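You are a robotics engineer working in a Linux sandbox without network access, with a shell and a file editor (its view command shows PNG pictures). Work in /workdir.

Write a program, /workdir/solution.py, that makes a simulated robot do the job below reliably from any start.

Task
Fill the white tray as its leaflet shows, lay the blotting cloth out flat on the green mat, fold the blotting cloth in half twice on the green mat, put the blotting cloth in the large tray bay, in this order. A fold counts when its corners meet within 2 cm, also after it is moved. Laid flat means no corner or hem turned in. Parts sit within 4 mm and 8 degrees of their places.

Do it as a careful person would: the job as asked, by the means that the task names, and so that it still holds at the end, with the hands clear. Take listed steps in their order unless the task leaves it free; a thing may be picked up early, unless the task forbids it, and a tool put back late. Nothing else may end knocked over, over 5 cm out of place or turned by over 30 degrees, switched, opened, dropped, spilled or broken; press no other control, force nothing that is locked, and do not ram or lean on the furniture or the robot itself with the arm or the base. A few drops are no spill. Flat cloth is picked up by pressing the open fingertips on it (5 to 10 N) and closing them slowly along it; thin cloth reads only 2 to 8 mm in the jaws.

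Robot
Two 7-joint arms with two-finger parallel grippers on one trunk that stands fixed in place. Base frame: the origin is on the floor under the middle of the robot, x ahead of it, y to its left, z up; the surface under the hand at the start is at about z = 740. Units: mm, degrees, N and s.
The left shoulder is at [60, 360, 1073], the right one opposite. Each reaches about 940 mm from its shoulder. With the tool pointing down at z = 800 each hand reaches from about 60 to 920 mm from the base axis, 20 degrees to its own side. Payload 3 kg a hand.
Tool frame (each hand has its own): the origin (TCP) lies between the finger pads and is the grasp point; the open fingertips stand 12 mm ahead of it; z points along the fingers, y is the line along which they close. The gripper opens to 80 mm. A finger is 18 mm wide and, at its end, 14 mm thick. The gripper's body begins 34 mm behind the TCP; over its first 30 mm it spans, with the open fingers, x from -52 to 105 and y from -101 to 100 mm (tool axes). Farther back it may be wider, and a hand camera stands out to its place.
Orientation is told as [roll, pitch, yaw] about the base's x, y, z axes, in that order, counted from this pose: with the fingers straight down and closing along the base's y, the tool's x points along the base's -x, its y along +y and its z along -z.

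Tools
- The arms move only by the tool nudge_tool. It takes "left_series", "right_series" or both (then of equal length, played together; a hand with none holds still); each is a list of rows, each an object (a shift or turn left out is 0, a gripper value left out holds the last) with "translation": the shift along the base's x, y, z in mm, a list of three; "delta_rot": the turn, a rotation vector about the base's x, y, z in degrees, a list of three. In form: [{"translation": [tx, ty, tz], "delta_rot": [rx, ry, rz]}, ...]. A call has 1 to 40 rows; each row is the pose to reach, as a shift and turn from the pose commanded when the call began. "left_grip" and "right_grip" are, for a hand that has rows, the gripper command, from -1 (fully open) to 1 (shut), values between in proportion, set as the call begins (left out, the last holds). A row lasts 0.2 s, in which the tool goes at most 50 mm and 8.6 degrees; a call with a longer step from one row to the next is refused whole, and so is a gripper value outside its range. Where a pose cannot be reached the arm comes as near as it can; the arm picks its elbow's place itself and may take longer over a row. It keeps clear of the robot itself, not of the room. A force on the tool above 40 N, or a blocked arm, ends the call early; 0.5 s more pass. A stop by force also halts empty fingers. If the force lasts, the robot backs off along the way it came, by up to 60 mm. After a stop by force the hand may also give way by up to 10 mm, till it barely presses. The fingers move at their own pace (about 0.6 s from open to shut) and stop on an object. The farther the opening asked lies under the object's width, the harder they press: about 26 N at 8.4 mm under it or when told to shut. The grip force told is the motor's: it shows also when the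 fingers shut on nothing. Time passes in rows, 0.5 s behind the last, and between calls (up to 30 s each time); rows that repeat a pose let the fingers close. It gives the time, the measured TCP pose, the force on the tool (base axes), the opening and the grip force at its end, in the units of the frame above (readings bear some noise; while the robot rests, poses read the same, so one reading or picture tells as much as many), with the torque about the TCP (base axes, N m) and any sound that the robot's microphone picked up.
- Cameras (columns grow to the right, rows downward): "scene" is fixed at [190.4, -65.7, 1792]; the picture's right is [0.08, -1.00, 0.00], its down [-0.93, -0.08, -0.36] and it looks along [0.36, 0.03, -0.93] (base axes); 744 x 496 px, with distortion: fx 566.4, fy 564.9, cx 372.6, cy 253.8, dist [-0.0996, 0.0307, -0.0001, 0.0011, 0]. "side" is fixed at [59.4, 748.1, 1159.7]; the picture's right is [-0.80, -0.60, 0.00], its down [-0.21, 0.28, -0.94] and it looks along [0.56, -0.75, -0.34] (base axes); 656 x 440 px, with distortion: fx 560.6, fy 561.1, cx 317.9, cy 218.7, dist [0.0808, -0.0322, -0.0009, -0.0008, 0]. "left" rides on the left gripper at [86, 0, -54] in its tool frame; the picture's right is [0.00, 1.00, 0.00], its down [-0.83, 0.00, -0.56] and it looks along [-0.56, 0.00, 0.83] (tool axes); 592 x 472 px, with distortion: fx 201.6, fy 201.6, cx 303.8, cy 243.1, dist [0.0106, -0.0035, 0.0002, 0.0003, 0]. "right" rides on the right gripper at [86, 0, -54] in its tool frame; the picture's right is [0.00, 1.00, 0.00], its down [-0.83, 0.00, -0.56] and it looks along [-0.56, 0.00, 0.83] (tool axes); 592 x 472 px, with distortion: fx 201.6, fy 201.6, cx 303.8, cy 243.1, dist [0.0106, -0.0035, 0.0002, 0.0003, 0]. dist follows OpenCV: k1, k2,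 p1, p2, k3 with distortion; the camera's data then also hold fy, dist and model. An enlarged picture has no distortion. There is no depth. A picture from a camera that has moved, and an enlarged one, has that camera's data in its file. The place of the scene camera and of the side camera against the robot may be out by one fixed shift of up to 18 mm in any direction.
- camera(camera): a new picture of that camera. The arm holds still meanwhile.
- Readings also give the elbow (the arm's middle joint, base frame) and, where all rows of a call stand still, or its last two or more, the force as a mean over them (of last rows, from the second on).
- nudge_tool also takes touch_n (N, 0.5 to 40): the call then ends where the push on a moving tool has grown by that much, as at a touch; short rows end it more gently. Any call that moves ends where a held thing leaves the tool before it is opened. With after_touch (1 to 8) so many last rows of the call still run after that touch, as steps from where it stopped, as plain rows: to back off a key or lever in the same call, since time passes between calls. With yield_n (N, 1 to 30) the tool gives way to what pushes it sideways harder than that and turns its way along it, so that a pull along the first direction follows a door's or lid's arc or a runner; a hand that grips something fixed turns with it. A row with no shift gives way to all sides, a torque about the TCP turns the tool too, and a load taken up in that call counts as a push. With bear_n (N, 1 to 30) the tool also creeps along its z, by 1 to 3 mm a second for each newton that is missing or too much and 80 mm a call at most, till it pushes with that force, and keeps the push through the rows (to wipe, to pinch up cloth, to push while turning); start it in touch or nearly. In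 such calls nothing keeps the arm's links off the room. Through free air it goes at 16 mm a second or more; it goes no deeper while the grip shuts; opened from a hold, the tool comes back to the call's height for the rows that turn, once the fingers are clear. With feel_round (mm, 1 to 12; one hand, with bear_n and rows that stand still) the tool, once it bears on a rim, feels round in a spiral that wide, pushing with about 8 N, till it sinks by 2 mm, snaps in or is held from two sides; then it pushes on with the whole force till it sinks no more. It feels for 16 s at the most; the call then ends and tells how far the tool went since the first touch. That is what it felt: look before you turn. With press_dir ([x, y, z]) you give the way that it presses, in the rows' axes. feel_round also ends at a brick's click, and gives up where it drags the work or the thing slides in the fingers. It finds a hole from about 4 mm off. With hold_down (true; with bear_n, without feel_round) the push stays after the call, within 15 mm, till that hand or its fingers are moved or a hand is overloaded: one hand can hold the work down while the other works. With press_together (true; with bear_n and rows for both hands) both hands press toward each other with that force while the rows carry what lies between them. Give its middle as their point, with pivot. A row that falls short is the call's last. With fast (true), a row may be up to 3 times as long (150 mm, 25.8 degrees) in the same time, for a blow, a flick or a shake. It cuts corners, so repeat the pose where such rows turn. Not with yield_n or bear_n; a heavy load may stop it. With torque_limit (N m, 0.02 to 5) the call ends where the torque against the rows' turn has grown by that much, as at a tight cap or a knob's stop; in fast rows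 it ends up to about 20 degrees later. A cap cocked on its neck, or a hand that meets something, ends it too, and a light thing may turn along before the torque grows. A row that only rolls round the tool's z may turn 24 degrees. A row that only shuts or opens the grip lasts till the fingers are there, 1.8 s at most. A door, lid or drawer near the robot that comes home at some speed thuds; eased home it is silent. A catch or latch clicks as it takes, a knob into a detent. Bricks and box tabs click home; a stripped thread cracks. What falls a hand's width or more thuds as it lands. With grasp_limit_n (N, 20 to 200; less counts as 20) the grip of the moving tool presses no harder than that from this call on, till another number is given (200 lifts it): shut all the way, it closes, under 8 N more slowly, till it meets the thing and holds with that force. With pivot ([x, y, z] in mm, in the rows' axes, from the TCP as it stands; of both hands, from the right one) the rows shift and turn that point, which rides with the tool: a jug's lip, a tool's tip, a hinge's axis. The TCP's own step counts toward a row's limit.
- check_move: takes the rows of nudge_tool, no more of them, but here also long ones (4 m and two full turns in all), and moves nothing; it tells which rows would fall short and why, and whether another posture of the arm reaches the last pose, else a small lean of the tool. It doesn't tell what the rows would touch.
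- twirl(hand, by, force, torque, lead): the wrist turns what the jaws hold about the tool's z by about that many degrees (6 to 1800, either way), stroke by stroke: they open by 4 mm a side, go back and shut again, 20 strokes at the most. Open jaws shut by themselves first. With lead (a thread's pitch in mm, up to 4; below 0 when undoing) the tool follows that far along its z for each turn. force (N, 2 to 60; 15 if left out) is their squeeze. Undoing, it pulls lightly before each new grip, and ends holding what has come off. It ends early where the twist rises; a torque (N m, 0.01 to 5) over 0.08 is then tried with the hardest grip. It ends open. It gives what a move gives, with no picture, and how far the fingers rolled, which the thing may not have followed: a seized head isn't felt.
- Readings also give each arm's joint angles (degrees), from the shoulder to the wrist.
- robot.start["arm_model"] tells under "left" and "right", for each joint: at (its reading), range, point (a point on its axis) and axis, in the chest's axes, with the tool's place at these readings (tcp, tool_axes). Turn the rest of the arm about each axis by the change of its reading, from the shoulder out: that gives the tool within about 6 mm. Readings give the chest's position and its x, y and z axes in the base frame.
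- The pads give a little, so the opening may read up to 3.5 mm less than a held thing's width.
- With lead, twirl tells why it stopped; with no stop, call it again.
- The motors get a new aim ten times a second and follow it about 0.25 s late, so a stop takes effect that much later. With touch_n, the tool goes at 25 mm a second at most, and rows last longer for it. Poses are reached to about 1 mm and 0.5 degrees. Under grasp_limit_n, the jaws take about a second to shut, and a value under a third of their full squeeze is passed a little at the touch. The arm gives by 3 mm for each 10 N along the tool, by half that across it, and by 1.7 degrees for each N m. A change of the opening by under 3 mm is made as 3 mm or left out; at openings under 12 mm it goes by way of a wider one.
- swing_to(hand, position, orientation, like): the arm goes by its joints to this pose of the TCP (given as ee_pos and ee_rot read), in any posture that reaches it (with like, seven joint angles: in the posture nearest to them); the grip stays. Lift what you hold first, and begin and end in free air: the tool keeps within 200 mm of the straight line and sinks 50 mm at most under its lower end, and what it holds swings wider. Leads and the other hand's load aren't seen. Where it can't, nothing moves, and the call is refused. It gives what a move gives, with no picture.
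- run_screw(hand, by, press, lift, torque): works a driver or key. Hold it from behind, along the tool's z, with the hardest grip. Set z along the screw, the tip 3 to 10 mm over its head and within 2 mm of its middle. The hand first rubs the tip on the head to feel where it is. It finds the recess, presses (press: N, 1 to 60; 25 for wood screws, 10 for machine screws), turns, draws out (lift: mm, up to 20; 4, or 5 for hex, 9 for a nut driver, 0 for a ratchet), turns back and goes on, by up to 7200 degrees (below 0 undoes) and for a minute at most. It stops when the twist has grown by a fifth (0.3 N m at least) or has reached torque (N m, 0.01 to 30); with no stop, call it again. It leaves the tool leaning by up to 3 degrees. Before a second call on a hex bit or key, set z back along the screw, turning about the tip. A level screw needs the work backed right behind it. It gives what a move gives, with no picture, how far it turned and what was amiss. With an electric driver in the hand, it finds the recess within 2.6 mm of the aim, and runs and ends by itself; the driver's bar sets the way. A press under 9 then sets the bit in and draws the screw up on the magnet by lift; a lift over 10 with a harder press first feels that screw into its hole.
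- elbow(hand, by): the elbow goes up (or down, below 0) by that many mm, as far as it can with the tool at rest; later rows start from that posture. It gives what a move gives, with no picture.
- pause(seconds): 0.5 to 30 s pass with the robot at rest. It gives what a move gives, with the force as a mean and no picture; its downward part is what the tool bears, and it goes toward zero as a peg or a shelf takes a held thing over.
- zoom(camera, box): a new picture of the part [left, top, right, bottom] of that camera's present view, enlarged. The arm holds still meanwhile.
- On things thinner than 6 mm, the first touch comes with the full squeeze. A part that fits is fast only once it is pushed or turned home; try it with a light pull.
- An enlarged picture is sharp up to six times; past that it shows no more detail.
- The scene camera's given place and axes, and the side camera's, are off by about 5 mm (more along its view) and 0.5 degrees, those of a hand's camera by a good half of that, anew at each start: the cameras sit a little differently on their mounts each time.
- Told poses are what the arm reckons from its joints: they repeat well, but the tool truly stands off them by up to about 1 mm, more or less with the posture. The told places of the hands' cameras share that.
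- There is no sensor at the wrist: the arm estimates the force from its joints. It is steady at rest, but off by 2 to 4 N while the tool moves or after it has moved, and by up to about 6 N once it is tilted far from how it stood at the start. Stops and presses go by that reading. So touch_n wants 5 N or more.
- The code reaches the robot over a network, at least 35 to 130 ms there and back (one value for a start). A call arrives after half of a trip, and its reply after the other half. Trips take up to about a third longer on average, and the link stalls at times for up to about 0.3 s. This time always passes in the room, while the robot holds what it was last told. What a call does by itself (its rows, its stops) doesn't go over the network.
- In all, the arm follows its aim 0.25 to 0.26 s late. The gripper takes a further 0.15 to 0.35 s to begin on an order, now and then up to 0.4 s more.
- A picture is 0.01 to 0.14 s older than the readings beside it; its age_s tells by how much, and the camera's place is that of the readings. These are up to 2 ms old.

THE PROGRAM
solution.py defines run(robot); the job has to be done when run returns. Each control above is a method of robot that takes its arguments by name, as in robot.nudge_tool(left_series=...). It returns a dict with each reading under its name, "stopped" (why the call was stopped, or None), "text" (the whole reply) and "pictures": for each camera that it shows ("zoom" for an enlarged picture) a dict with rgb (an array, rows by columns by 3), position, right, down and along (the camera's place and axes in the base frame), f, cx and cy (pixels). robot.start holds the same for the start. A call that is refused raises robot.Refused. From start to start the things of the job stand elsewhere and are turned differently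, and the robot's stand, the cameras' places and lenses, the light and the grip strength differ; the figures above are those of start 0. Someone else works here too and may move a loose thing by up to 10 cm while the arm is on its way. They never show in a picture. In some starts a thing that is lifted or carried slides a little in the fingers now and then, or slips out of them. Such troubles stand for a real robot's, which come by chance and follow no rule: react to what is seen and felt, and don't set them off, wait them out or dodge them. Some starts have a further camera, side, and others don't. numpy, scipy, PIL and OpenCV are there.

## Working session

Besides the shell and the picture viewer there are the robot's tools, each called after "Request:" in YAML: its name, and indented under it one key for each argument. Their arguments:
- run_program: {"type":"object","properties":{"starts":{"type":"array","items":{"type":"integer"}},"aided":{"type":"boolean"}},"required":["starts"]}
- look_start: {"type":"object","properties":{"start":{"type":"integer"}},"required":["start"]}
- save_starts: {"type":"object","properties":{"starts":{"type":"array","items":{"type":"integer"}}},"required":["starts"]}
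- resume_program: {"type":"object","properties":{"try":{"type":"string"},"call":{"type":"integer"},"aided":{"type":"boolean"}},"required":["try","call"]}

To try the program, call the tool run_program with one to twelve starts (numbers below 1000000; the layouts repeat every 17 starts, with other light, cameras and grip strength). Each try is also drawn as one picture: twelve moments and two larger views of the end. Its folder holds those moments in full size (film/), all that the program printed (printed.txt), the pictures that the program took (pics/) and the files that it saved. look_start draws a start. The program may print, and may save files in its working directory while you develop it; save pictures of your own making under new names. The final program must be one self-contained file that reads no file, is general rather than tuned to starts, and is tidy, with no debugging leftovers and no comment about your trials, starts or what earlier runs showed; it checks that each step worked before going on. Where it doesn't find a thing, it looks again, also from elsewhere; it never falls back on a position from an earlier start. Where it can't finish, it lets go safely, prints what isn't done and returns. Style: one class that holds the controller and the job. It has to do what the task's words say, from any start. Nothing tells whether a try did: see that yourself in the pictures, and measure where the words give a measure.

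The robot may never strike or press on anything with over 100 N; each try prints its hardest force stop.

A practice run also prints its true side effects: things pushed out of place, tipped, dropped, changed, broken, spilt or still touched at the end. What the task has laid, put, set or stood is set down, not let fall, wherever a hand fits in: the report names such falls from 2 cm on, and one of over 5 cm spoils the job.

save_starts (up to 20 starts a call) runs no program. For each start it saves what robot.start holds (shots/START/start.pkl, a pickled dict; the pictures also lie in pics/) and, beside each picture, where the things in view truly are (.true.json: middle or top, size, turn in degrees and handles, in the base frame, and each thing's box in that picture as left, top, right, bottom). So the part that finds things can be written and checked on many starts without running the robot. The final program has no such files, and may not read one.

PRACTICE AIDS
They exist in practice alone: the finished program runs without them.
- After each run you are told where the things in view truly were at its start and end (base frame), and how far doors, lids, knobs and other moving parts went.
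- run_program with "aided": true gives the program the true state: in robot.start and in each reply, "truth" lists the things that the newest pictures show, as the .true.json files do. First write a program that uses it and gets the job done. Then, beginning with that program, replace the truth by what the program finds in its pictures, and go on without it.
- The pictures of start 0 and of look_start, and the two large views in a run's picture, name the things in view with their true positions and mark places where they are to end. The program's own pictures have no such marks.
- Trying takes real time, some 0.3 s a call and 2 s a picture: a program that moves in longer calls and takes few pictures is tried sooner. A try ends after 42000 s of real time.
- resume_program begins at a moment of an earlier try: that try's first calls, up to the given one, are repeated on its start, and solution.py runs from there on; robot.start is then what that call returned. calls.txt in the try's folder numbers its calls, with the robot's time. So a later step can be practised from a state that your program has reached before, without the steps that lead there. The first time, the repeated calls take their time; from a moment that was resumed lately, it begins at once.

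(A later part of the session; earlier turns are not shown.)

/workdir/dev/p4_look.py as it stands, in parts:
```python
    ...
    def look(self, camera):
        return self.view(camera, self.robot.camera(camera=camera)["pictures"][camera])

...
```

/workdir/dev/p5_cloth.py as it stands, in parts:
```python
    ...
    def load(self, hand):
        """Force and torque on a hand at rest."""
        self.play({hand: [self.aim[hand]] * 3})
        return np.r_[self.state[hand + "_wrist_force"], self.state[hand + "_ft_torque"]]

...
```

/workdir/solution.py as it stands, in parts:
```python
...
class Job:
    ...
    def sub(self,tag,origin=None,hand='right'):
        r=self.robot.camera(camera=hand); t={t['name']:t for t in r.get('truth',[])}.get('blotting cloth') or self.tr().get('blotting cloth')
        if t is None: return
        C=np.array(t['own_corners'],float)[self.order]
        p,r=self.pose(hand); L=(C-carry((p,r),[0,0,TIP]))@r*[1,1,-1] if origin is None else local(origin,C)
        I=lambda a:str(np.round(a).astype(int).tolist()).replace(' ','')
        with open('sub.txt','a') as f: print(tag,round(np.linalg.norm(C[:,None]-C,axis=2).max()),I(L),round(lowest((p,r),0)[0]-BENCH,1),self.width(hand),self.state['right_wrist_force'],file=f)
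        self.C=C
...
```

Request:
run_program:
  starts: [0,1,2,3,5,7,9,10,12,13,14,15]
  aided: true

```text
start 0: the program ran to its end; ended at 510 s after 293 calls; force stops 0; side effects: none; picture: runs/075_start0/film.png
truly, at the start (base frame, mm): build-up tray middle [523.0, 42.0, 752.0], turned 110.0 degrees; welled mixing plate middle [729.0, 245.0, 747.0], turned 1.0 degrees; rinsing cup middle [709.0, 353.0, 765.0], turned -118.0 degrees; build-up brush middle [740.0, 14.0, 763.0], turned -89.0 degrees; blotting cloth middle [522.0, 296.0, 742.0], its own corners [[376.0, 333.0, 741.0], [398.0, 206.0, 741.0], [655.0, 198.0, 741.0], [606.0, 227.0, 752.0]], 59% lying open; green mat top [555.0, -255.0, 740.0], turned -90.0 degrees; large tray bay top [472.0, 24.0, 744.0], turned 110.0 degrees; premolar section middle [800.0, -103.0, 762.0], turned -90.0 degrees; premolar die middle [800.0, -144.0, 760.0], turned -90.0 degrees; wooden brush rest middle [739.0, 27.0, 752.0], turned -89.0 degrees; incisor section middle [801.0, -186.0, 763.0], turned -90.0 degrees; molar die middle [800.0, -228.0, 760.0], turned -90.0 degrees; double molar section middle [845.0, -102.0, 762.0], turned -90.0 degrees; canine die middle [845.0, -144.0, 760.0], turned -90.0 degrees; single molar section middle [845.0, -186.0, 762.0], turned -90.0 degrees
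truly, at the end (base frame, mm): build-up tray middle [523.0, 30.0, 752.0], turned 110.0 degrees; welled mixing plate middle [615.0, 21.0, 751.0], turned -69.0 degrees; rinsing cup middle [581.0, 114.0, 769.0], turned -108.0 degrees; build-up brush middle [649.0, 74.0, 763.0], turned 110.0 degrees; blotting cloth middle [484.0, 23.0, 749.0], its own corners [[434.0, -71.0, 747.0], [429.0, -59.0, 745.0], [454.0, 1.0, 748.0], [434.0, -56.0, 748.0]], 27% lying open; green mat top [555.0, -255.0, 740.0], turned -90.0 degrees; large tray bay top [472.0, 12.0, 744.0], turned 110.0 degrees
S 1 0.98 0.991 [99,92,90,93] z 746.0
S 2 [3,-2,1] [-3,-6,1] [273,139,279,134]
S 3 GAP 4 [[3,-1,0],[2,-2,1],[2,2,3]] [137,136,137,139] 755.0
S 4 GAP 16 [[4,-9,1],[6,1,3],[4,6,5]] [142,135,138,138] 767.0
S again GAP 18 [[4,-12,1],[7,0,3],[6,5,5]] [144,136,138,138] 760.0
S again GAP 75 [[5,-12,2],[5,3,3],[25,60,3]] [147,133,138,137] 782.0

start 1: the program ran to its end; ended at 556 s after 313 calls; force stops 0; side effects: none; picture: runs/075_start1/film.png
truly, at the start (base frame, mm): build-up tray middle [572.0, -49.0, 752.0], turned -157.0 degrees; welled mixing plate middle [748.0, 207.0, 747.0], turned -87.0 degrees; rinsing cup middle [746.0, 304.0, 765.0], turned 85.0 degrees; build-up brush middle [816.0, 158.0, 744.0], turned 83.0 degrees; blotting cloth middle [567.0, 256.0, 742.0], its own corners [[418.0, 282.0, 741.0], [450.0, 156.0, 741.0], [707.0, 168.0, 741.0], [656.0, 193.0, 752.0]], 60% lying open; green mat top [605.0, -305.0, 740.0], turned -90.0 degrees; large tray bay top [593.0, -99.0, 744.0], turned -157.0 degrees; premolar section middle [850.0, -153.0, 762.0], turned -90.0 degrees; premolar die middle [850.0, -194.0, 760.0], turned -90.0 degrees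; incisor section middle [851.0, -236.0, 763.0], turned -90.0 degrees; molar die middle [850.0, -278.0, 760.0], turned -90.0 degrees; double molar section middle [895.0, -152.0, 762.0], turned -90.0 degrees; canine die middle [895.0, -194.0, 760.0], turned -90.0 degrees; single molar section middle [895.0, -236.0, 762.0], turned -90.0 degrees; wooden brush rest middle [781.0, 74.0, 752.0], turned -101.0 degrees; die rack middle [895.0, -215.0, 753.0], turned -90.0 degrees
truly, at the end (base frame, mm): build-up tray middle [572.0, -26.0, 752.0], turned -177.0 degrees; welled mixing plate middle [607.0, 61.0, 751.0], turned 3.0 degrees; rinsing cup middle [509.0, 54.0, 769.0], turned 80.0 degrees; build-up brush middle [563.0, 108.0, 763.0], turned -177.0 degrees; blotting cloth middle [601.0, -55.0, 749.0], its own corners [[534.0, -124.0, 745.0], [559.0, -122.0, 745.0], [542.0, -114.0, 751.0], [541.0, -124.0, 746.0]], 26% lying open; green mat top [605.0, -305.0, 740.0], turned -90.0 degrees; large tray bay top [575.0, -80.0, 744.0], turned -177.0 degrees
S 1 0.98 0.999 [106,93,95,84] z 748.0
S 2 [0,2,1] [-2,-9,8] [279,134,279,134]
S 3 GAP 5 [[0,2,1],[-3,4,1],[1,2,2]] [132,135,139,139] 755.0
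S 4 GAP 26 [[-25,-5,1],[-25,3,2],[-22,12,8]] [128,134,137,139] 769.0
S again GAP 25 [[-25,-3,0],[-20,0,1],[-20,10,6]] [133,138,137,139] 764.0
S again GAP 25 [[-25,-2,0],[-18,-2,1],[-17,8,6]] [130,139,137,139] 764.0

start 2: the program ran to its end; ended at 616 s after 329 calls; force stops 3, the hardest at 40 N; side effects: none; picture: runs/075_start2/film.png
truly, at the start (base frame, mm): build-up tray middle [582.0, -47.0, 752.0], turned 15.0 degrees; welled mixing plate middle [757.0, 234.0, 747.0], turned -91.0 degrees; rinsing cup middle [817.0, 324.0, 765.0], turned -179.0 degrees; build-up brush middle [823.0, 192.0, 744.0], turned -97.0 degrees; blotting cloth middle [572.0, 246.0, 742.0], its own corners [[426.0, 283.0, 741.0], [448.0, 156.0, 741.0], [705.0, 148.0, 741.0], [656.0, 177.0, 752.0]], 59% lying open; green mat top [605.0, -305.0, 740.0], turned -90.0 degrees; large tray bay top [568.0, 5.0, 744.0], turned 15.0 degrees; incisor section middle [851.0, -236.0, 763.0], turned -90.0 degrees; premolar die middle [850.0, -194.0, 760.0], turned -90.0 degrees; molar die middle [850.0, -278.0, 760.0], turned -90.0 degrees; premolar section middle [850.0, -153.0, 762.0], turned -90.0 degrees; single molar section middle [895.0, -236.0, 762.0], turned -90.0 degrees; canine die middle [895.0, -194.0, 760.0], turned -90.0 degrees; canine section middle [895.0, -278.0, 763.0], turned -90.0 degrees; double molar section middle [895.0, -152.0, 762.0], turned -90.0 degrees; die rack middle [895.0, -215.0, 753.0], turned -90.0 degrees
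truly, at the end (base frame, mm): build-up tray middle [583.0, -30.0, 752.0], turned 1.0 degrees; welled mixing plate middle [544.0, -115.0, 751.0], turned 0.0 degrees; rinsing cup middle [642.0, -113.0, 769.0], turned 175.0 degrees; build-up brush middle [586.0, -164.0, 763.0], turned 1.0 degrees; blotting cloth middle [613.0, 59.0, 753.0], its own corners [[554.0, -3.0, 745.0], [593.0, 19.0, 745.0], [551.0, -1.0, 745.0], [550.0, 5.0, 745.0]], 24% lying open; green mat top [605.0, -305.0, 740.0], turned -90.0 degrees; large tray bay top [583.0, 24.0, 744.0], turned 1.0 degrees
STOP ['<genexpr>', 'slide'] t at 40 N (t STOP ['<genexpr>', 'slide'] t at 40 N (t STOP ['<genexpr>', 'slide'] t at 40 N (t S 1 1.0 1.013 [104,93,88,87] z 749.0
S 2 [1,5,1] [-4,-4,-2] [276,137,281,137]
S 3 GAP 16 [[1,6,1],[0,-10,0],[4,-10,1]] [136,132,147,138] 758.0
S 4 GAP 33 [[-20,22,0],[-24,23,0],[-19,16,1]] [118,128,143,138] 768.0
S again GAP 46 [[-42,-14,1],[-45,-11,2],[-43,-15,1]] [114,129,133,139] 774.0
S again GAP 47 [[-39,-22,0],[-43,-14,0],[-42,-20,0]] [116,129,132,140] 775.0

start 3: the program ran to its end; ended at 598 s after 323 calls; force stops 0; side effects: none; picture: runs/075_start3/film.png
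truly, at the start (base frame, mm): build-up tray middle [418.0, -139.0, 752.0], turned 174.0 degrees; welled mixing plate middle [666.0, 179.0, 747.0], turned 90.0 degrees; rinsing cup middle [685.0, 291.0, 765.0], turned 95.0 degrees; build-up brush middle [669.0, 133.0, 759.0], turned 117.0 degrees; blotting cloth middle [404.0, 193.0, 743.0], its own corners [[260.0, 232.0, 741.0], [279.0, 105.0, 741.0], [535.0, 93.0, 741.0], [487.0, 123.0, 752.0]], 59% lying open; green mat top [455.0, -355.0, 740.0], turned -90.0 degrees; large tray bay top [413.0, -193.0, 744.0], turned 174.0 degrees; wooden brush rest middle [645.0, -23.0, 752.0], turned -90.0 degrees; premolar section middle [700.0, -203.0, 762.0], turned -90.0 degrees; premolar die middle [700.0, -244.0, 760.0], turned -90.0 degrees; incisor section middle [701.0, -286.0, 763.0], turned -90.0 degrees; molar die middle [700.0, -328.0, 760.0], turned -90.0 degrees; double molar section middle [745.0, -202.0, 762.0], turned -90.0 degrees; canine die middle [745.0, -244.0, 760.0], turned -90.0 degrees; single molar section middle [745.0, -286.0, 762.0], turned -90.0 degrees; build-up tray leaflet middle [865.0, 75.0, 873.0], turned -96.0 degrees
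truly, at the end (base frame, mm): build-up tray middle [418.0, -98.0, 752.0], turned 179.0 degrees; welled mixing plate middle [458.0, -14.0, 751.0], turned 180.0 degrees; rinsing cup middle [360.0, -12.0, 769.0], turned 102.0 degrees; build-up brush middle [419.0, 36.0, 763.0], turned 179.0 degrees; blotting cloth middle [445.0, -118.0, 751.0], its own corners [[377.0, -178.0, 745.0], [388.0, -161.0, 745.0], [399.0, -176.0, 746.0], [385.0, -176.0, 746.0]], 24% lying open; green mat top [455.0, -355.0, 740.0], turned -90.0 degrees; large tray bay top [417.0, -152.0, 744.0], turned 179.0 degrees; ball nut middle [535.0, -593.0, 752.0], turned -90.0 degrees; ball nut middle [535.0, -727.0, 752.0], turned -90.0 degrees; joint cover middle [602.0, -593.0, 747.0], turned -90.0 degrees; joint cover middle [602.0, -727.0, 747.0], turned -90.0 degrees
truly, parts that move: door lever turns from 0 (shut) to 40 (open) degrees: -0 at the start, -0 to -0 on the way, -0 at the end
S 1 0.98 1.003 [98,93,90,99] z 746.0
S 2 [0,2,1] [-5,-6,0] [276,135,279,131]
S 3 GAP 6 [[0,3,1],[-2,3,2],[4,4,3]] [137,135,135,141] 759.0
S 4 GAP 10 [[-2,-7,0],[-3,0,2],[2,1,4]] [143,133,134,140] 764.0
S again GAP 26 [[-6,-22,0],[-3,-18,2],[12,-23,4]] [126,137,127,140] 766.0
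S again GAP 22 [[-11,-17,0],[-3,-15,1],[11,-15,1]] [125,132,130,140] 770.0

start 5: the program ran to its end; ended at 394 s after 215 calls; force stops 0; side effects: none; picture: runs/075_start5/film.png
truly, at the start (base frame, mm): build-up tray middle [523.0, -11.0, 752.0], turned 85.0 degrees; welled mixing plate middle [746.0, 240.0, 747.0], turned -90.0 degrees; rinsing cup middle [715.0, 365.0, 765.0], turned -61.0 degrees; build-up brush middle [758.0, 158.0, 753.0], turned -81.0 degrees; blotting cloth middle [522.0, 296.0, 742.0], its own corners [[376.0, 333.0, 741.0], [398.0, 206.0, 741.0], [655.0, 198.0, 741.0], [606.0, 227.0, 752.0]], 59% lying open; green mat top [555.0, -255.0, 740.0], turned -90.0 degrees; large tray bay top [470.0, -6.0, 744.0], turned 85.0 degrees; premolar section middle [800.0, -103.0, 762.0], turned -90.0 degrees; premolar die middle [800.0, -144.0, 760.0], turned -90.0 degrees; build-up tray leaflet middle [894.0, 176.0, 873.0], turned -88.0 degrees; wooden brush rest middle [745.0, 77.0, 752.0], turned -90.0 degrees; incisor section middle [801.0, -186.0, 763.0], turned -90.0 degrees; molar die middle [800.0, -228.0, 760.0], turned -90.0 degrees; double molar section middle [845.0, -102.0, 762.0], turned -90.0 degrees; canine die middle [845.0, -144.0, 760.0], turned -90.0 degrees; single molar section middle [845.0, -186.0, 762.0], turned -90.0 degrees
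truly, at the end (base frame, mm): build-up tray middle [524.0, -12.0, 752.0], turned 85.0 degrees; welled mixing plate middle [746.0, 240.0, 747.0], turned -90.0 degrees; rinsing cup middle [715.0, 365.0, 765.0], turned -61.0 degrees; build-up brush middle [758.0, 158.0, 753.0], turned -81.0 degrees; blotting cloth middle [499.0, 15.0, 750.0], its own corners [[429.0, -46.0, 749.0], [459.0, -15.0, 745.0], [428.0, -28.0, 748.0], [427.0, -40.0, 748.0]], 26% lying open; green mat top [555.0, -255.0, 740.0], turned -90.0 degrees; large tray bay top [470.0, -7.0, 744.0], turned 85.0 degrees
S 1 0.99 1.007 [110,92,92,99] z 751.0
S 2 [0,3,2] [-4,-8,6] [278,136,279,130]
S 3 GAP 12 [[1,4,1],[1,5,2],[4,5,10]] [138,135,138,141] 754.0
S 4 GAP 28 [[-21,-18,-1],[-21,-9,-2],[-20,-6,4]] [137,121,137,140] 767.0
S again GAP 37 [[-26,-27,1],[-30,-16,0],[-30,-6,1]] [137,122,139,139] 770.0
S again GAP 43 [[-30,-31,4],[-32,-25,3],[-31,-13,3]] [137,129,139,138] 768.0

start 7: the program ran to its end; ended at 542 s after 299 calls; force stops 0; side effects: none; picture: runs/075_start7/film.png
truly, at the start (base frame, mm): build-up tray middle [591.0, -134.0, 752.0], turned -156.0 degrees; welled mixing plate middle [820.0, 153.0, 747.0], turned 34.0 degrees; rinsing cup middle [709.0, 309.0, 765.0], turned 28.0 degrees; build-up brush middle [838.0, -40.0, 763.0], turned -116.0 degrees; blotting cloth middle [555.0, 192.0, 743.0], its own corners [[409.0, 230.0, 741.0], [431.0, 101.0, 741.0], [688.0, 95.0, 741.0], [638.0, 123.0, 753.0]], 59% lying open; green mat top [605.0, -355.0, 740.0], turned -90.0 degrees; large tray bay top [614.0, -183.0, 744.0], turned -156.0 degrees; premolar die middle [850.0, -244.0, 760.0], turned -90.0 degrees; premolar section middle [850.0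, -203.0, 762.0], turned -90.0 degrees; incisor section middle [851.0, -286.0, 763.0], turned -90.0 degrees; molar die middle [850.0, -328.0, 760.0], turned -90.0 degrees; canine die middle [895.0, -244.0, 760.0], turned -90.0 degrees; double molar section middle [895.0, -202.0, 762.0], turned -90.0 degrees; single molar section middle [895.0, -286.0, 762.0], turned -90.0 degrees; die rack middle [895.0, -265.0, 753.0], turned -90.0 degrees; canine section middle [895.0, -328.0, 763.0], turned -90.0 degrees
truly, at the end (base frame, mm): build-up tray middle [591.0, -92.0, 752.0], turned -175.0 degrees; welled mixing plate middle [625.0, -4.0, 751.0], turned 5.0 degrees; rinsing cup middle [527.0, -13.0, 769.0], turned 37.0 degrees; build-up brush middle [581.0, 42.0, 763.0], turned -175.0 degrees; blotting cloth middle [617.0, -113.0, 750.0], its own corners [[581.0, -192.0, 749.0], [566.0, -184.0, 745.0], [578.0, -182.0, 749.0], [563.0, -185.0, 750.0]], 25% lying open; green mat top [605.0, -355.0, 740.0], turned -90.0 degrees; large tray bay top [596.0, -146.0, 744.0], turned -175.0 degrees
S 1 1.0 1.02 [104,95,90,90] z 747.0
S 2 [-1,2,0] [-12,-10,2] [271,135,276,137]
S 3 GAP 12 [[0,2,0],[1,2,3],[11,-1,3]] [139,137,137,138] 760.0
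S 4 GAP 21 [[19,-6,8],[6,-1,8],[11,1,8]] [132,137,137,138] 760.0
S again GAP 32 [[29,-13,5],[14,-8,6],[20,-7,7]] [128,143,138,137] 762.0
S again GAP 19 [[15,-8,4],[-3,-1,5],[12,2,4]] [130,131,134,140] 766.0

start 9: the program ran to its end; ended at 597 s after 325 calls; force stops 0; side effects: none; picture: runs/075_start9/film.png
truly, at the start (base frame, mm): build-up tray middle [577.0, -73.0, 752.0], turned -14.0 degrees; welled mixing plate middle [812.0, 237.0, 747.0], turned -107.0 degrees; rinsing cup middle [778.0, 344.0, 765.0], turned -141.0 degrees; build-up brush middle [847.0, 148.0, 744.0], turned 91.0 degrees; blotting cloth middle [562.0, 254.0, 742.0], its own corners [[421.0, 309.0, 741.0], [428.0, 179.0, 741.0], [682.0, 142.0, 741.0], [638.0, 176.0, 752.0]], 59% lying open; green mat top [605.0, -305.0, 740.0], turned -90.0 degrees; large tray bay top [591.0, -20.0, 744.0], turned -14.0 degrees; premolar section middle [850.0, -153.0, 762.0], turned -90.0 degrees; premolar die middle [850.0, -194.0, 760.0], turned -90.0 degrees; incisor section middle [851.0, -236.0, 763.0], turned -90.0 degrees; molar die middle [850.0, -278.0, 760.0], turned -90.0 degrees; wooden brush rest middle [795.0, 27.0, 752.0], turned -90.0 degrees; double molar section middle [895.0, -152.0, 762.0], turned -90.0 degrees; canine die middle [895.0, -194.0, 760.0], turned -90.0 degrees; single molar section middle [895.0, -236.0, 762.0], turned -90.0 degrees; die rack middle [895.0, -215.0, 753.0], turned -90.0 degrees
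truly, at the end (base frame, mm): build-up tray middle [577.0, -33.0, 752.0], turned 1.0 degrees; welled mixing plate middle [538.0, -117.0, 751.0], turned -179.0 degrees; rinsing cup middle [636.0, -117.0, 769.0], turned -145.0 degrees; build-up brush middle [576.0, -167.0, 763.0], turned 1.0 degrees; blotting cloth middle [605.0, 52.0, 754.0], its own corners [[545.0, -7.0, 745.0], [552.0, 15.0, 746.0], [561.0, -4.0, 773.0], [565.0, 0.0, 765.0]], 23% lying open; green mat top [605.0, -305.0, 740.0], turned -90.0 degrees; large tray bay top [577.0, 21.0, 744.0], turned 1.0 degrees
truly, parts that move: door lever turns from 0 (shut) to 40 (open) degrees: -0 at the start, -0 to -0 on the way, -0 at the end
S 1 0.99 1.006 [107,92,90,110] z 752.0
S 2 [-1,5,0] [-5,-4,-1] [272,134,279,134]
S 3 GAP 14 [[0,4,0],[8,-8,1],[12,0,3]] [137,132,133,139] 758.0
S 4 GAP 25 [[-18,8,2],[7,12,2],[0,23,4]] [126,133,135,139] 772.0
S again GAP 33 [[-25,13,4],[1,33,4],[1,26,5]] [123,133,137,140] 776.0
S again GAP 34 [[-7,-22,-1],[13,-15,19],[9,-19,27]] [115,126,131,140] 786.0

start 10: the program ran to its end; ended at 560 s after 313 calls; force stops 0; side effects: none; picture: runs/075_start10/film.png
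truly, at the start (base frame, mm): build-up tray middle [529.0, -44.0, 752.0], turned 89.0 degrees; welled mixing plate middle [750.0, 101.0, 747.0], turned -105.0 degrees; rinsing cup middle [703.0, 217.0, 765.0], turned 73.0 degrees; build-up brush middle [779.0, 215.0, 744.0], turned 101.0 degrees; blotting cloth middle [522.0, 196.0, 742.0], its own corners [[376.0, 233.0, 741.0], [398.0, 106.0, 741.0], [655.0, 98.0, 741.0], [606.0, 127.0, 752.0]], 59% lying open; green mat top [555.0, -355.0, 740.0], turned -90.0 degrees; large tray bay top [475.0, -43.0, 744.0], turned 89.0 degrees; premolar section middle [800.0, -203.0, 762.0], turned -90.0 degrees; premolar die middle [800.0, -244.0, 760.0], turned -90.0 degrees; wooden brush rest middle [745.0, -23.0, 752.0], turned -90.0 degrees; incisor section middle [801.0, -286.0, 763.0], turned -90.0 degrees; molar die middle [800.0, -328.0, 760.0], turned -90.0 degrees
truly, at the end (base frame, mm): build-up tray middle [515.0, -63.0, 752.0], turned 89.0 degrees; welled mixing plate middle [599.0, -103.0, 751.0], turned -91.0 degrees; rinsing cup middle [600.0, -6.0, 769.0], turned 88.0 degrees; build-up brush middle [649.0, -64.0, 763.0], turned 89.0 degrees; blotting cloth middle [492.0, -30.0, 753.0], its own corners [[416.0, -94.0, 761.0], [402.0, -78.0, 745.0], [573.0, 25.0, 791.0], [434.0, -82.0, 758.0]], 26% lying open; green mat top [555.0, -355.0, 740.0], turned -90.0 degrees; large tray bay top [461.0, -62.0, 744.0], turned 89.0 degrees
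truly, parts that move: door lever turns from 0 (shut) to 40 (open) degrees: -0 at the start, -0 to -0 on the way, -0 at the end
S 1 0.98 1.006 [101,95,90,84] z 749.0
S 2 [0,4,1] [-4,-7,-2] [281,137,276,133]
S 3 GAP 5 [[0,4,1],[-3,3,2],[1,3,4]] [137,139,136,144] 756.0
S 4 GAP 42 [[-5,0,5],[1,3,6],[33,17,3]] [129,139,137,139] 776.0
S again GAP 60 [[-1,-7,3],[4,2,5],[53,18,8]] [142,135,136,135] 772.0
S again GAP 205 [[14,-16,16],[32,-4,13],[171,103,46]] [103,134,166,158] 791.0

start 12: the program ran to its end; ended at 576 s after 334 calls; force stops 0; side effects: none; picture: runs/075_start12/film.png
truly, at the start (base frame, mm): build-up tray middle [508.0, 62.0, 752.0], turned 163.0 degrees; welled mixing plate middle [711.0, 270.0, 747.0], turned 176.0 degrees; rinsing cup middle [763.0, 403.0, 765.0], turned -57.0 degrees; build-up brush middle [771.0, 117.0, 763.0], turned -108.0 degrees; blotting cloth middle [500.0, 361.0, 743.0], its own corners [[359.0, 408.0, 741.0], [371.0, 277.0, 741.0], [625.0, 253.0, 741.0], [578.0, 286.0, 752.0]], 60% lying open; green mat top [555.0, -205.0, 740.0], turned -90.0 degrees; large tray bay top [492.0, 10.0, 744.0], turned 163.0 degrees; incisor section middle [801.0, -136.0, 763.0], turned -90.0 degrees; premolar die middle [800.0, -94.0, 760.0], turned -90.0 degrees; molar die middle [800.0, -178.0, 760.0], turned -90.0 degrees; premolar section middle [800.0, -53.0, 762.0], turned -90.0 degrees; single molar section middle [845.0, -136.0, 762.0], turned -90.0 degrees; canine die middle [845.0, -94.0, 760.0], turned -90.0 degrees; canine section middle [845.0, -178.0, 763.0], turned -90.0 degrees; double molar section middle [845.0, -52.0, 762.0], turned -90.0 degrees; die rack middle [845.0, -115.0, 753.0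], turned -90.0 degrees
truly, at the end (base frame, mm): build-up tray middle [509.0, 82.0, 752.0], turned 173.0 degrees; welled mixing plate middle [558.0, 161.0, 751.0], turned 173.0 degrees; rinsing cup middle [462.0, 172.0, 769.0], turned -63.0 degrees; build-up brush middle [525.0, 215.0, 763.0], turned 173.0 degrees; blotting cloth middle [534.0, 57.0, 752.0], its own corners [[465.0, 10.0, 745.0], [491.0, 9.0, 744.0], [462.0, 3.0, 748.0], [461.0, 8.0, 746.0]], 25% lying open; green mat top [555.0, -205.0, 740.0], turned -90.0 degrees; large tray bay top [502.0, 28.0, 744.0], turned 173.0 degrees
truly, parts that move: door lever turns from 0 (shut) to 40 (open) degrees: -0 at the start, -0 to -0 on the way, -0 at the end
Trying again: the plate has been moved.
Trying again: the brush was lost from sight.
STOP ['carry_part', 'line_up'] anded pose i Trying again: the brush left the fingers.
Trying again: the brush was lost from sight.
S 1 0.99 1.016 [102,92,88,90] z 749.0
S 2 [1,4,2] [-1,-7,6] [281,137,278,134]
S 3 GAP 8 [[2,4,1],[3,4,2],[5,5,3]] [139,139,139,140] 754.0
S 4 GAP 18 [[-17,5,0],[-15,1,0],[-12,2,2]] [111,131,135,135] 770.0
S again GAP 25 [[-20,7,0],[-20,7,0],[-18,-18,0]] [115,125,139,139] 770.0
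S again GAP 30 [[-26,1,1],[-30,-1,2],[-29,-6,4]] [106,133,141,142] 772.0

start 13: the program ran to its end; ended at 573 s after 330 calls; force stops 1, the hardest at 50 N; side effects: none; picture: runs/075_start13/film.png
truly, at the start (base frame, mm): build-up tray middle [472.0, 48.0, 752.0], turned 28.0 degrees; welled mixing plate middle [705.0, 303.0, 747.0], turned -78.0 degrees; rinsing cup middle [669.0, 415.0, 765.0], turned -75.0 degrees; build-up brush middle [733.0, 176.0, 744.0], turned 84.0 degrees; blotting cloth middle [481.0, 355.0, 742.0], its own corners [[337.0, 399.0, 741.0], [354.0, 270.0, 741.0], [610.0, 251.0, 741.0], [562.0, 282.0, 752.0]], 60% lying open; green mat top [505.0, -205.0, 740.0], turned -90.0 degrees; large tray bay top [447.0, 95.0, 744.0], turned 28.0 degrees; wooden brush rest middle [695.0, 127.0, 752.0], turned -90.0 degrees; build-up tray leaflet middle [870.0, 233.0, 873.0], turned -91.0 degrees
truly, at the end (base frame, mm): build-up tray middle [475.0, 70.0, 752.0], turned 9.0 degrees; welled mixing plate middle [448.0, -19.0, 751.0], turned -171.0 degrees; rinsing cup middle [545.0, -3.0, 769.0], turned -78.0 degrees; build-up brush middle [495.0, -62.0, 763.0], turned 9.0 degrees; blotting cloth middle [482.0, 146.0, 750.0], its own corners [[409.0, 55.0, 747.0], [406.0, 66.0, 745.0], [553.0, 240.0, 775.0], [411.0, 70.0, 748.0]], 30% lying open; green mat top [505.0, -205.0, 740.0], turned -90.0 degrees; large tray bay top [467.0, 124.0, 744.0], turned 9.0 degrees; ball nut middle [585.0, -577.0, 752.0], turned -90.0 degrees
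S 1 0.98 1.0 [99,93,88,90] z 747.0
S 2 [5,2,2] [-3,-7,6] [277,136,277,132]
S 3 GAP 6 [[5,3,1],[2,2,1],[4,2,3]] [137,135,138,139] 755.0
STOP ['<genexpr>', 'slide'] t at 50 N (t S 4 GAP 14 [[3,-8,2],[5,0,3],[4,6,5]] [142,136,138,139] 762.0
S again GAP 53 [[1,-8,2],[1,5,1],[26,39,7]] [146,134,134,137] 775.0
S again GAP 236 [[3,-11,2],[5,4,3],[147,174,30]] [133,133,178,158] 776.0

start 14: the program ran to its end; ended at 285 s after 142 calls; force stops 0; side effects: none; picture: runs/075_start14/film.png
truly, at the start (base frame, mm): build-up tray middle [515.0, -18.0, 752.0], turned -90.0 degrees; welled mixing plate middle [719.0, 164.0, 747.0], turned -109.0 degrees; rinsing cup middle [754.0, 265.0, 765.0], turned 149.0 degrees; build-up brush middle [743.0, -4.0, 763.0], turned -84.0 degrees; blotting cloth middle [537.0, 209.0, 743.0], its own corners [[391.0, 241.0, 741.0], [417.0, 114.0, 741.0], [672.0, 116.0, 741.0], [624.0, 144.0, 752.0]], 60% lying open; green mat top [555.0, -355.0, 740.0], turned -90.0 degrees; large tray bay top [569.0, -18.0, 744.0], turned -90.0 degrees; premolar die middle [800.0, -244.0, 760.0], turned -90.0 degrees; incisor section middle [801.0, -286.0, 763.0], turned -90.0 degrees; premolar section middle [800.0, -203.0, 762.0], turned -90.0 degrees; molar die middle [800.0, -328.0, 760.0], turned -90.0 degrees; single molar section middle [845.0, -286.0, 762.0], turned -90.0 degrees; canine die middle [845.0, -244.0, 760.0], turned -90.0 degrees; double molar section middle [845.0, -202.0, 762.0], turned -90.0 degrees; canine section middle [845.0, -328.0, 763.0], turned -90.0 degrees; die rack middle [845.0, -265.0, 753.0], turned -90.0 degrees
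truly, at the end (base frame, mm): build-up tray middle [515.0, -18.0, 752.0], turned -90.0 degrees; welled mixing plate middle [719.0, 164.0, 747.0], turned -109.0 degrees; rinsing cup middle [754.0, 265.0, 765.0], turned 149.0 degrees; build-up brush middle [743.0, -4.0, 763.0], turned -84.0 degrees; blotting cloth middle [594.0, 2.0, 754.0], its own corners [[532.0, -70.0, 745.0], [534.0, -54.0, 745.0], [537.0, -61.0, 748.0], [534.0, -63.0, 746.0]], 22% lying open; green mat top [555.0, -355.0, 740.0], turned -90.0 degrees; large tray bay top [569.0, -18.0, 744.0], turned -90.0 degrees
S 1 0.98 1.003 [106,92,90,92] z 747.0
S 2 [3,4,2] [-2,-8,8] [278,137,277,136]
S 3 GAP 5 [[2,3,1],[-2,4,1],[2,3,3]] [137,135,137,141] 755.0
S 0 GAP 16 [[-2,-16,0],[0,-9,1],[3,-7,3]] [132,95,133,138] 777.0

start 15: the program ran to its end; ended at 417 s after 221 calls; force stops 0; side effects: none; picture: runs/075_start15/film.png
truly, at the start (base frame, mm): build-up tray middle [574.0, -115.0, 752.0], turned 2.0 degrees; welled mixing plate middle [762.0, 104.0, 753.0], turned 171.0 degrees; rinsing cup middle [727.0, 219.0, 765.0], turned -79.0 degrees; build-up brush middle [784.0, 53.0, 745.0], turned 76.0 degrees; blotting cloth middle [504.0, 161.0, 743.0], its own corners [[359.0, 203.0, 741.0], [377.0, 74.0, 741.0], [633.0, 59.0, 741.0], [585.0, 90.0, 753.0]], 60% lying open; green mat top [555.0, -405.0, 740.0], turned -90.0 degrees; large tray bay top [572.0, -61.0, 744.0], turned 2.0 degrees; premolar die middle [800.0, -294.0, 760.0], turned -90.0 degrees; incisor section middle [801.0, -336.0, 763.0], turned -90.0 degrees; premolar section middle [800.0, -252.0, 762.0], turned -90.0 degrees; molar die middle [800.0, -378.0, 760.0], turned -90.0 degrees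; single molar section middle [845.0, -336.0, 762.0], turned -90.0 degrees; canine die middle [845.0, -294.0, 760.0], turned -90.0 degrees; double molar section middle [845.0, -252.0, 762.0], turned -90.0 degrees; canine section middle [845.0, -378.0, 763.0], turned -90.0 degrees; wooden brush rest middle [739.0, -85.0, 752.0], turned -95.0 degrees
truly, at the end (base frame, mm): build-up tray middle [575.0, -115.0, 752.0], turned 2.0 degrees; welled mixing plate middle [762.0, 104.0, 753.0], turned 171.0 degrees; rinsing cup middle [727.0, 219.0, 765.0], turned -79.0 degrees; build-up brush middle [784.0, 53.0, 745.0], turned 76.0 degrees; blotting cloth middle [577.0, -49.0, 748.0], its own corners [[508.0, -122.0, 748.0], [506.0, -108.0, 745.0], [513.0, -110.0, 751.0], [506.0, -109.0, 747.0]], 26% lying open; green mat top [555.0, -405.0, 740.0], turned -90.0 degrees; large tray bay top [572.0, -61.0, 744.0], turned 2.0 degrees
S 1 0.99 1.013 [99,92,93,88] z 746.0
S 2 [2,2,1] [-6,-10,0] [281,137,276,128]
S 3 GAP 9 [[1,2,1],[2,3,3],[8,2,3]] [138,136,137,140] 757.0
S 4 GAP 9 [[1,-5,3],[0,2,4],[7,2,5]] [140,131,138,141] 763.0
S again GAP 13 [[1,-11,3],[0,-1,2],[3,2,6]] [145,130,138,140] 761.0
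S again GAP 14 [[2,-14,3],[0,-1,2],[7,-2,6]] [148,130,137,139] 762.0
```

```bash
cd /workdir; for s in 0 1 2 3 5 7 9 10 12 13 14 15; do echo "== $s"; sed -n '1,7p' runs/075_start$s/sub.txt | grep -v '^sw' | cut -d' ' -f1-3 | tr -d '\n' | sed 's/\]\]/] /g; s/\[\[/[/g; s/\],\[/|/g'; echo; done
```

```text
== 0
up 26 [11,-1,2|23,-3,12|23,-1,15|23,9,23] dn 26 [11,2,12|21,3,25|20,2,27|18,-9,35] rel 21 [22,1,1|32,5,12|24,3,14|23,-2,22] z10 16 [26,-4,1|32,5,3|23,2,5|20,-3,10] pin 14 [27,-6,0|32,2,1|24,1,1|19,-3,2] end 16 [29,-4,1|36,3,2|26,1,4|22,-3,6] 
== 1
up 29 [14,0,-2|23,-6,7|20,-5,8|23,-10,23] dn 29 [15,0,9|21,7,20|18,5,20|18,10,36] rel 25 [18,14,1|27,7,10|23,6,11|23,5,24] z10 14 [18,15,1|27,6,6|23,4,7|18,6,10] pin 26 [6,26,0|26,9,0|23,6,1|16,7,2] end 26 [-22,22,1|-2,7,2|-8,2,3|-17,-2,9] 
== 2
up 44 [7,-1,-15|20,1,6|28,-9,15|30,-8,22] dn 36 [11,7,1|19,0,19|24,11,29|26,9,33] rel 37 [14,18,1|22,-1,11|33,-8,19|31,2,18] z10 38 [12,23,1|17,-5,1|24,-13,1|22,0,4] pin 38 [14,23,1|16,-6,0|24,-13,0|21,-3,1] end 33 [-18,12,1|-20,-17,1|-18,-21,1|-16,-12,2] 
== 3
up 18 [15,1,-2|24,0,6|21,-3,9|23,-1,14] dn 18 [14,-2,9|23,-1,20|19,3,21|19,1,26] rel 15 [20,-15,1|27,-13,9|24,-16,16|22,-12,16] z10 11 [21,-17,1|27,-15,5|24,-18,11|22,-15,12] pin 7 [22,-19,0|27,-15,1|24,-21,1|21,-17,2] end 10 [24,-18,1|30,-15,1|26,-21,3|22,-18,5] 
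== 5
up 14 [16,0,13|27,0,14|24,1,12|24,6,24] dn 14 [15,0,25|26,2,27|23,0,25|20,-6,36] rel 22 [14,11,12|32,10,18|25,8,19|25,2,29] z10 17 [10,16,6|26,20,2|20,14,2|15,8,5] pin 18 [7,19,1|26,21,0|19,14,1|14,8,2] end 28 [-37,12,5|-10,12,4|-16,5,3|-18,4,9] 
== 7
up 24 [14,2,-2|19,-10,16|19,-7,17|19,-1,21] dn 25 [15,-2,9|16,10,29|16,7,29|15,3,33] rel 23 [24,-3,4|24,4,26|21,-5,23|19,-2,23] z10 20 [26,-9,0|19,6,10|23,-5,10|18,-3,10] pin 21 [26,-10,0|18,9,2|23,-5,2|17,-3,2] end 21 [24,-12,1|17,7,9|21,-7,9|16,-4,9] 
== 9
up 25 [26,8,1|28,2,15|27,-4,9|21,5,25] dn 25 [25,-7,13|26,-3,29|25,3,23|16,-7,36] rel 31 [27,7,4|30,-4,22|26,0,21|20,-5,32] z10 19 [25,2,1|29,-8,7|18,3,4|11,-6,11] pin 22 [25,2,0|29,-11,1|15,6,1|8,-3,2] end 25 [-17,12,1|-10,-7,3|-30,8,3|-33,-5,5] 
== 10
up 15 [15,0,-3|26,4,5|23,0,10|20,0,12] dn 15 [15,0,9|25,-4,19|21,0,23|17,0,24] rel 15 [22,-7,1|29,-6,7|23,-4,11|18,-3,15] z10 17 [23,-9,1|28,-10,3|22,-7,4|13,-1,4] pin 19 [24,-9,0|28,-11,1|22,-8,1|12,1,2] end 42 [17,-7,1|21,-11,6|14,-9,7|-19,3,4] 
== 12
up 29 [17,-2,-5|28,2,11|19,4,10|22,6,22] dn 29 [18,3,7|25,-2,26|17,-3,22|17,-5,35] rel 31 [16,2,1|31,-2,19|23,-1,20|22,-3,31] z10 11 [14,4,0|22,-3,0|14,-2,4|12,-3,5] pin 12 [11,3,0|19,-5,0|12,-4,1|10,-4,2] end 18 [-33,-3,1|-23,-18,1|-22,-13,1|-25,-12,3] 
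== 13
up 27 [15,0,-1|24,-4,10|22,0,14|23,4,24] dn 27 [14,0,10|22,3,23|19,-1,26|18,-5,36] rel 25 [20,-3,1|30,1,14|22,-2,16|20,-6,26] z10 14 [23,-8,1|28,0,4|21,-2,5|16,-6,8] pin 13 [25,-9,0|29,-1,1|21,-2,1|16,-6,2] end 14 [27,-7,1|32,0,3|24,-3,4|20,-7,6] 
== 14
up 18 [18,1,2|22,0,4|25,2,14|25,4,19] dn 19 [17,-1,14|21,1,18|21,-1,28|20,-3,33] rel 20 [17,6,1|26,11,1|25,9,9|24,4,19] z10 16 [16,2,1|27,14,5|22,9,6|18,5,9] pin 16 [14,1,0|26,11,0|21,7,1|16,6,2] end 16 [-12,3,1|1,13,1|-6,9,2|-9,10,4] 
== 15
up 17 [14,1,-2|23,7,11|20,-5,7|21,-1,14] dn 18 [15,-1,9|22,-6,24|19,5,20|18,1,26] rel 13 [23,-5,1|29,-5,11|24,-10,13|21,-5,14] z10 10 [25,-8,1|29,-5,7|25,-10,8|20,-5,10] pin 10 [26,-11,0|29,-6,1|25,-11,1|19,-6,2] end 9 [28,-10,1|31,-6,4|27,-11,5|22,-6,6] 
```

```bash
cd /workdir && cat dev/mont.py | head -30; ls runs/075_start1/pics | tail -32 | tr '\n' ' '; ls runs/075_start14/pics | tail -22 | tr '\n' ' '; python3 -c "
import json
t=json.load(open('shots/0/'+[f for f in __import__('os').listdir('shots/0') if 'true' in f][0])) if __import__('os').path.isdir('shots/0') and any('true' in f for f in __import__('os').listdir('shots/0')) else None
print([x for x in (t if isinstance(t,list) else t.get('things',[])) if 'cloth' in x['name']] if t else __import__('os').listdir('shots')[:5])"
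```

```text
import sys,cv2,numpy as np
# mont.py out cols width files...
out,cols,w=sys.argv[1],int(sys.argv[2]),int(sys.argv[3]); fs=sys.argv[4:]
ims=[]
for f in fs:
    im=cv2.imread(f); im=cv2.resize(im,(w,int(im.shape[0]*w/im.shape[1])),interpolation=cv2.INTER_AREA if w<im.shape[1] else cv2.INTER_CUBIC)
    cv2.putText(im,f.split('/')[-1][:-4][:24],(3,14),0,.45,(0,0,255),1); ims.append(im)
h=max(i.shape[0] for i in ims)
ims=[np.pad(i,((0,h-i.shape[0]),(0,0),(0,0))) for i in ims]
while len(ims)%cols: ims.append(ims[0]*0)
cv2.imwrite(out,np.vstack([np.hstack(ims[i:i+cols]) for i in range(0,len(ims),cols)]))
305_right.json 305_right.png 310_right.json 310_right.png 312_right.json 312_right.png 315_zoom.json 315_zoom.png 316_scene.json 316_scene.png 318_right.json 318_right.png 328_right.json 328_right.png 329_right.json 329_right.png 332_right.json 332_right.png 336_right.json 336_right.png 339_right.json 339_right.png 341_right.json 341_right.png 346_right.json 346_right.png 348_right.json 348_right.png 351_zoom.json 351_zoom.png 352_scene.json 352_scene.png 135_right.json 135_right.png 147_right.json 147_right.png 148_right.json 148_right.png 150_right.json 150_right.png 154_right.json 154_right.png 158_right.json 158_right.png 160_right.json 160_right.png 165_right.json 165_right.png 167_right.json 167_right.png 170_zoom.json 170_zoom.png 171_scene.json 171_scene.png ['3', '8', '5', '9', '2']
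```

```bash
cd /workdir && python3 - <<'E'
import cv2,numpy as np,glob,os
rows=[]
for s in (1,5,0,15):
    fs=sorted(glob.glob(f'runs/075_start{s}/pics/*_right.png'))
    n=sum(1 for _ in open(f'runs/075_start{s}/sub.txt'))//7
    # last picks: each has: reach look, look(tray), up, dn, rel, z10, pin, sw, end
    per=9; f=fs[-per*n:][:per]
    ims=[cv2.imread(x) for x in (f[2],f[3],f[4])]
    a=[cv2.resize(ims[0][200:360,220:390],None,fx=2.4,fy=2.4,interpolation=cv2.INTER_CUBIC),cv2.resize(ims[1][200:360,220:390],None,fx=2.4,fy=2.4,interpolation=cv2.INTER_CUBIC),cv2.resize(ims[2][170:290,240:368],None,fx=3.2,fy=3.2,interpolation=cv2.INTER_CUBIC)]
    rows.append(np.hstack(a))
cv2.imwrite('/tmp/a.png',np.vstack(rows)); print(np.vstack(rows).shape)
E
```

```text
(1536, 1226, 3)
```

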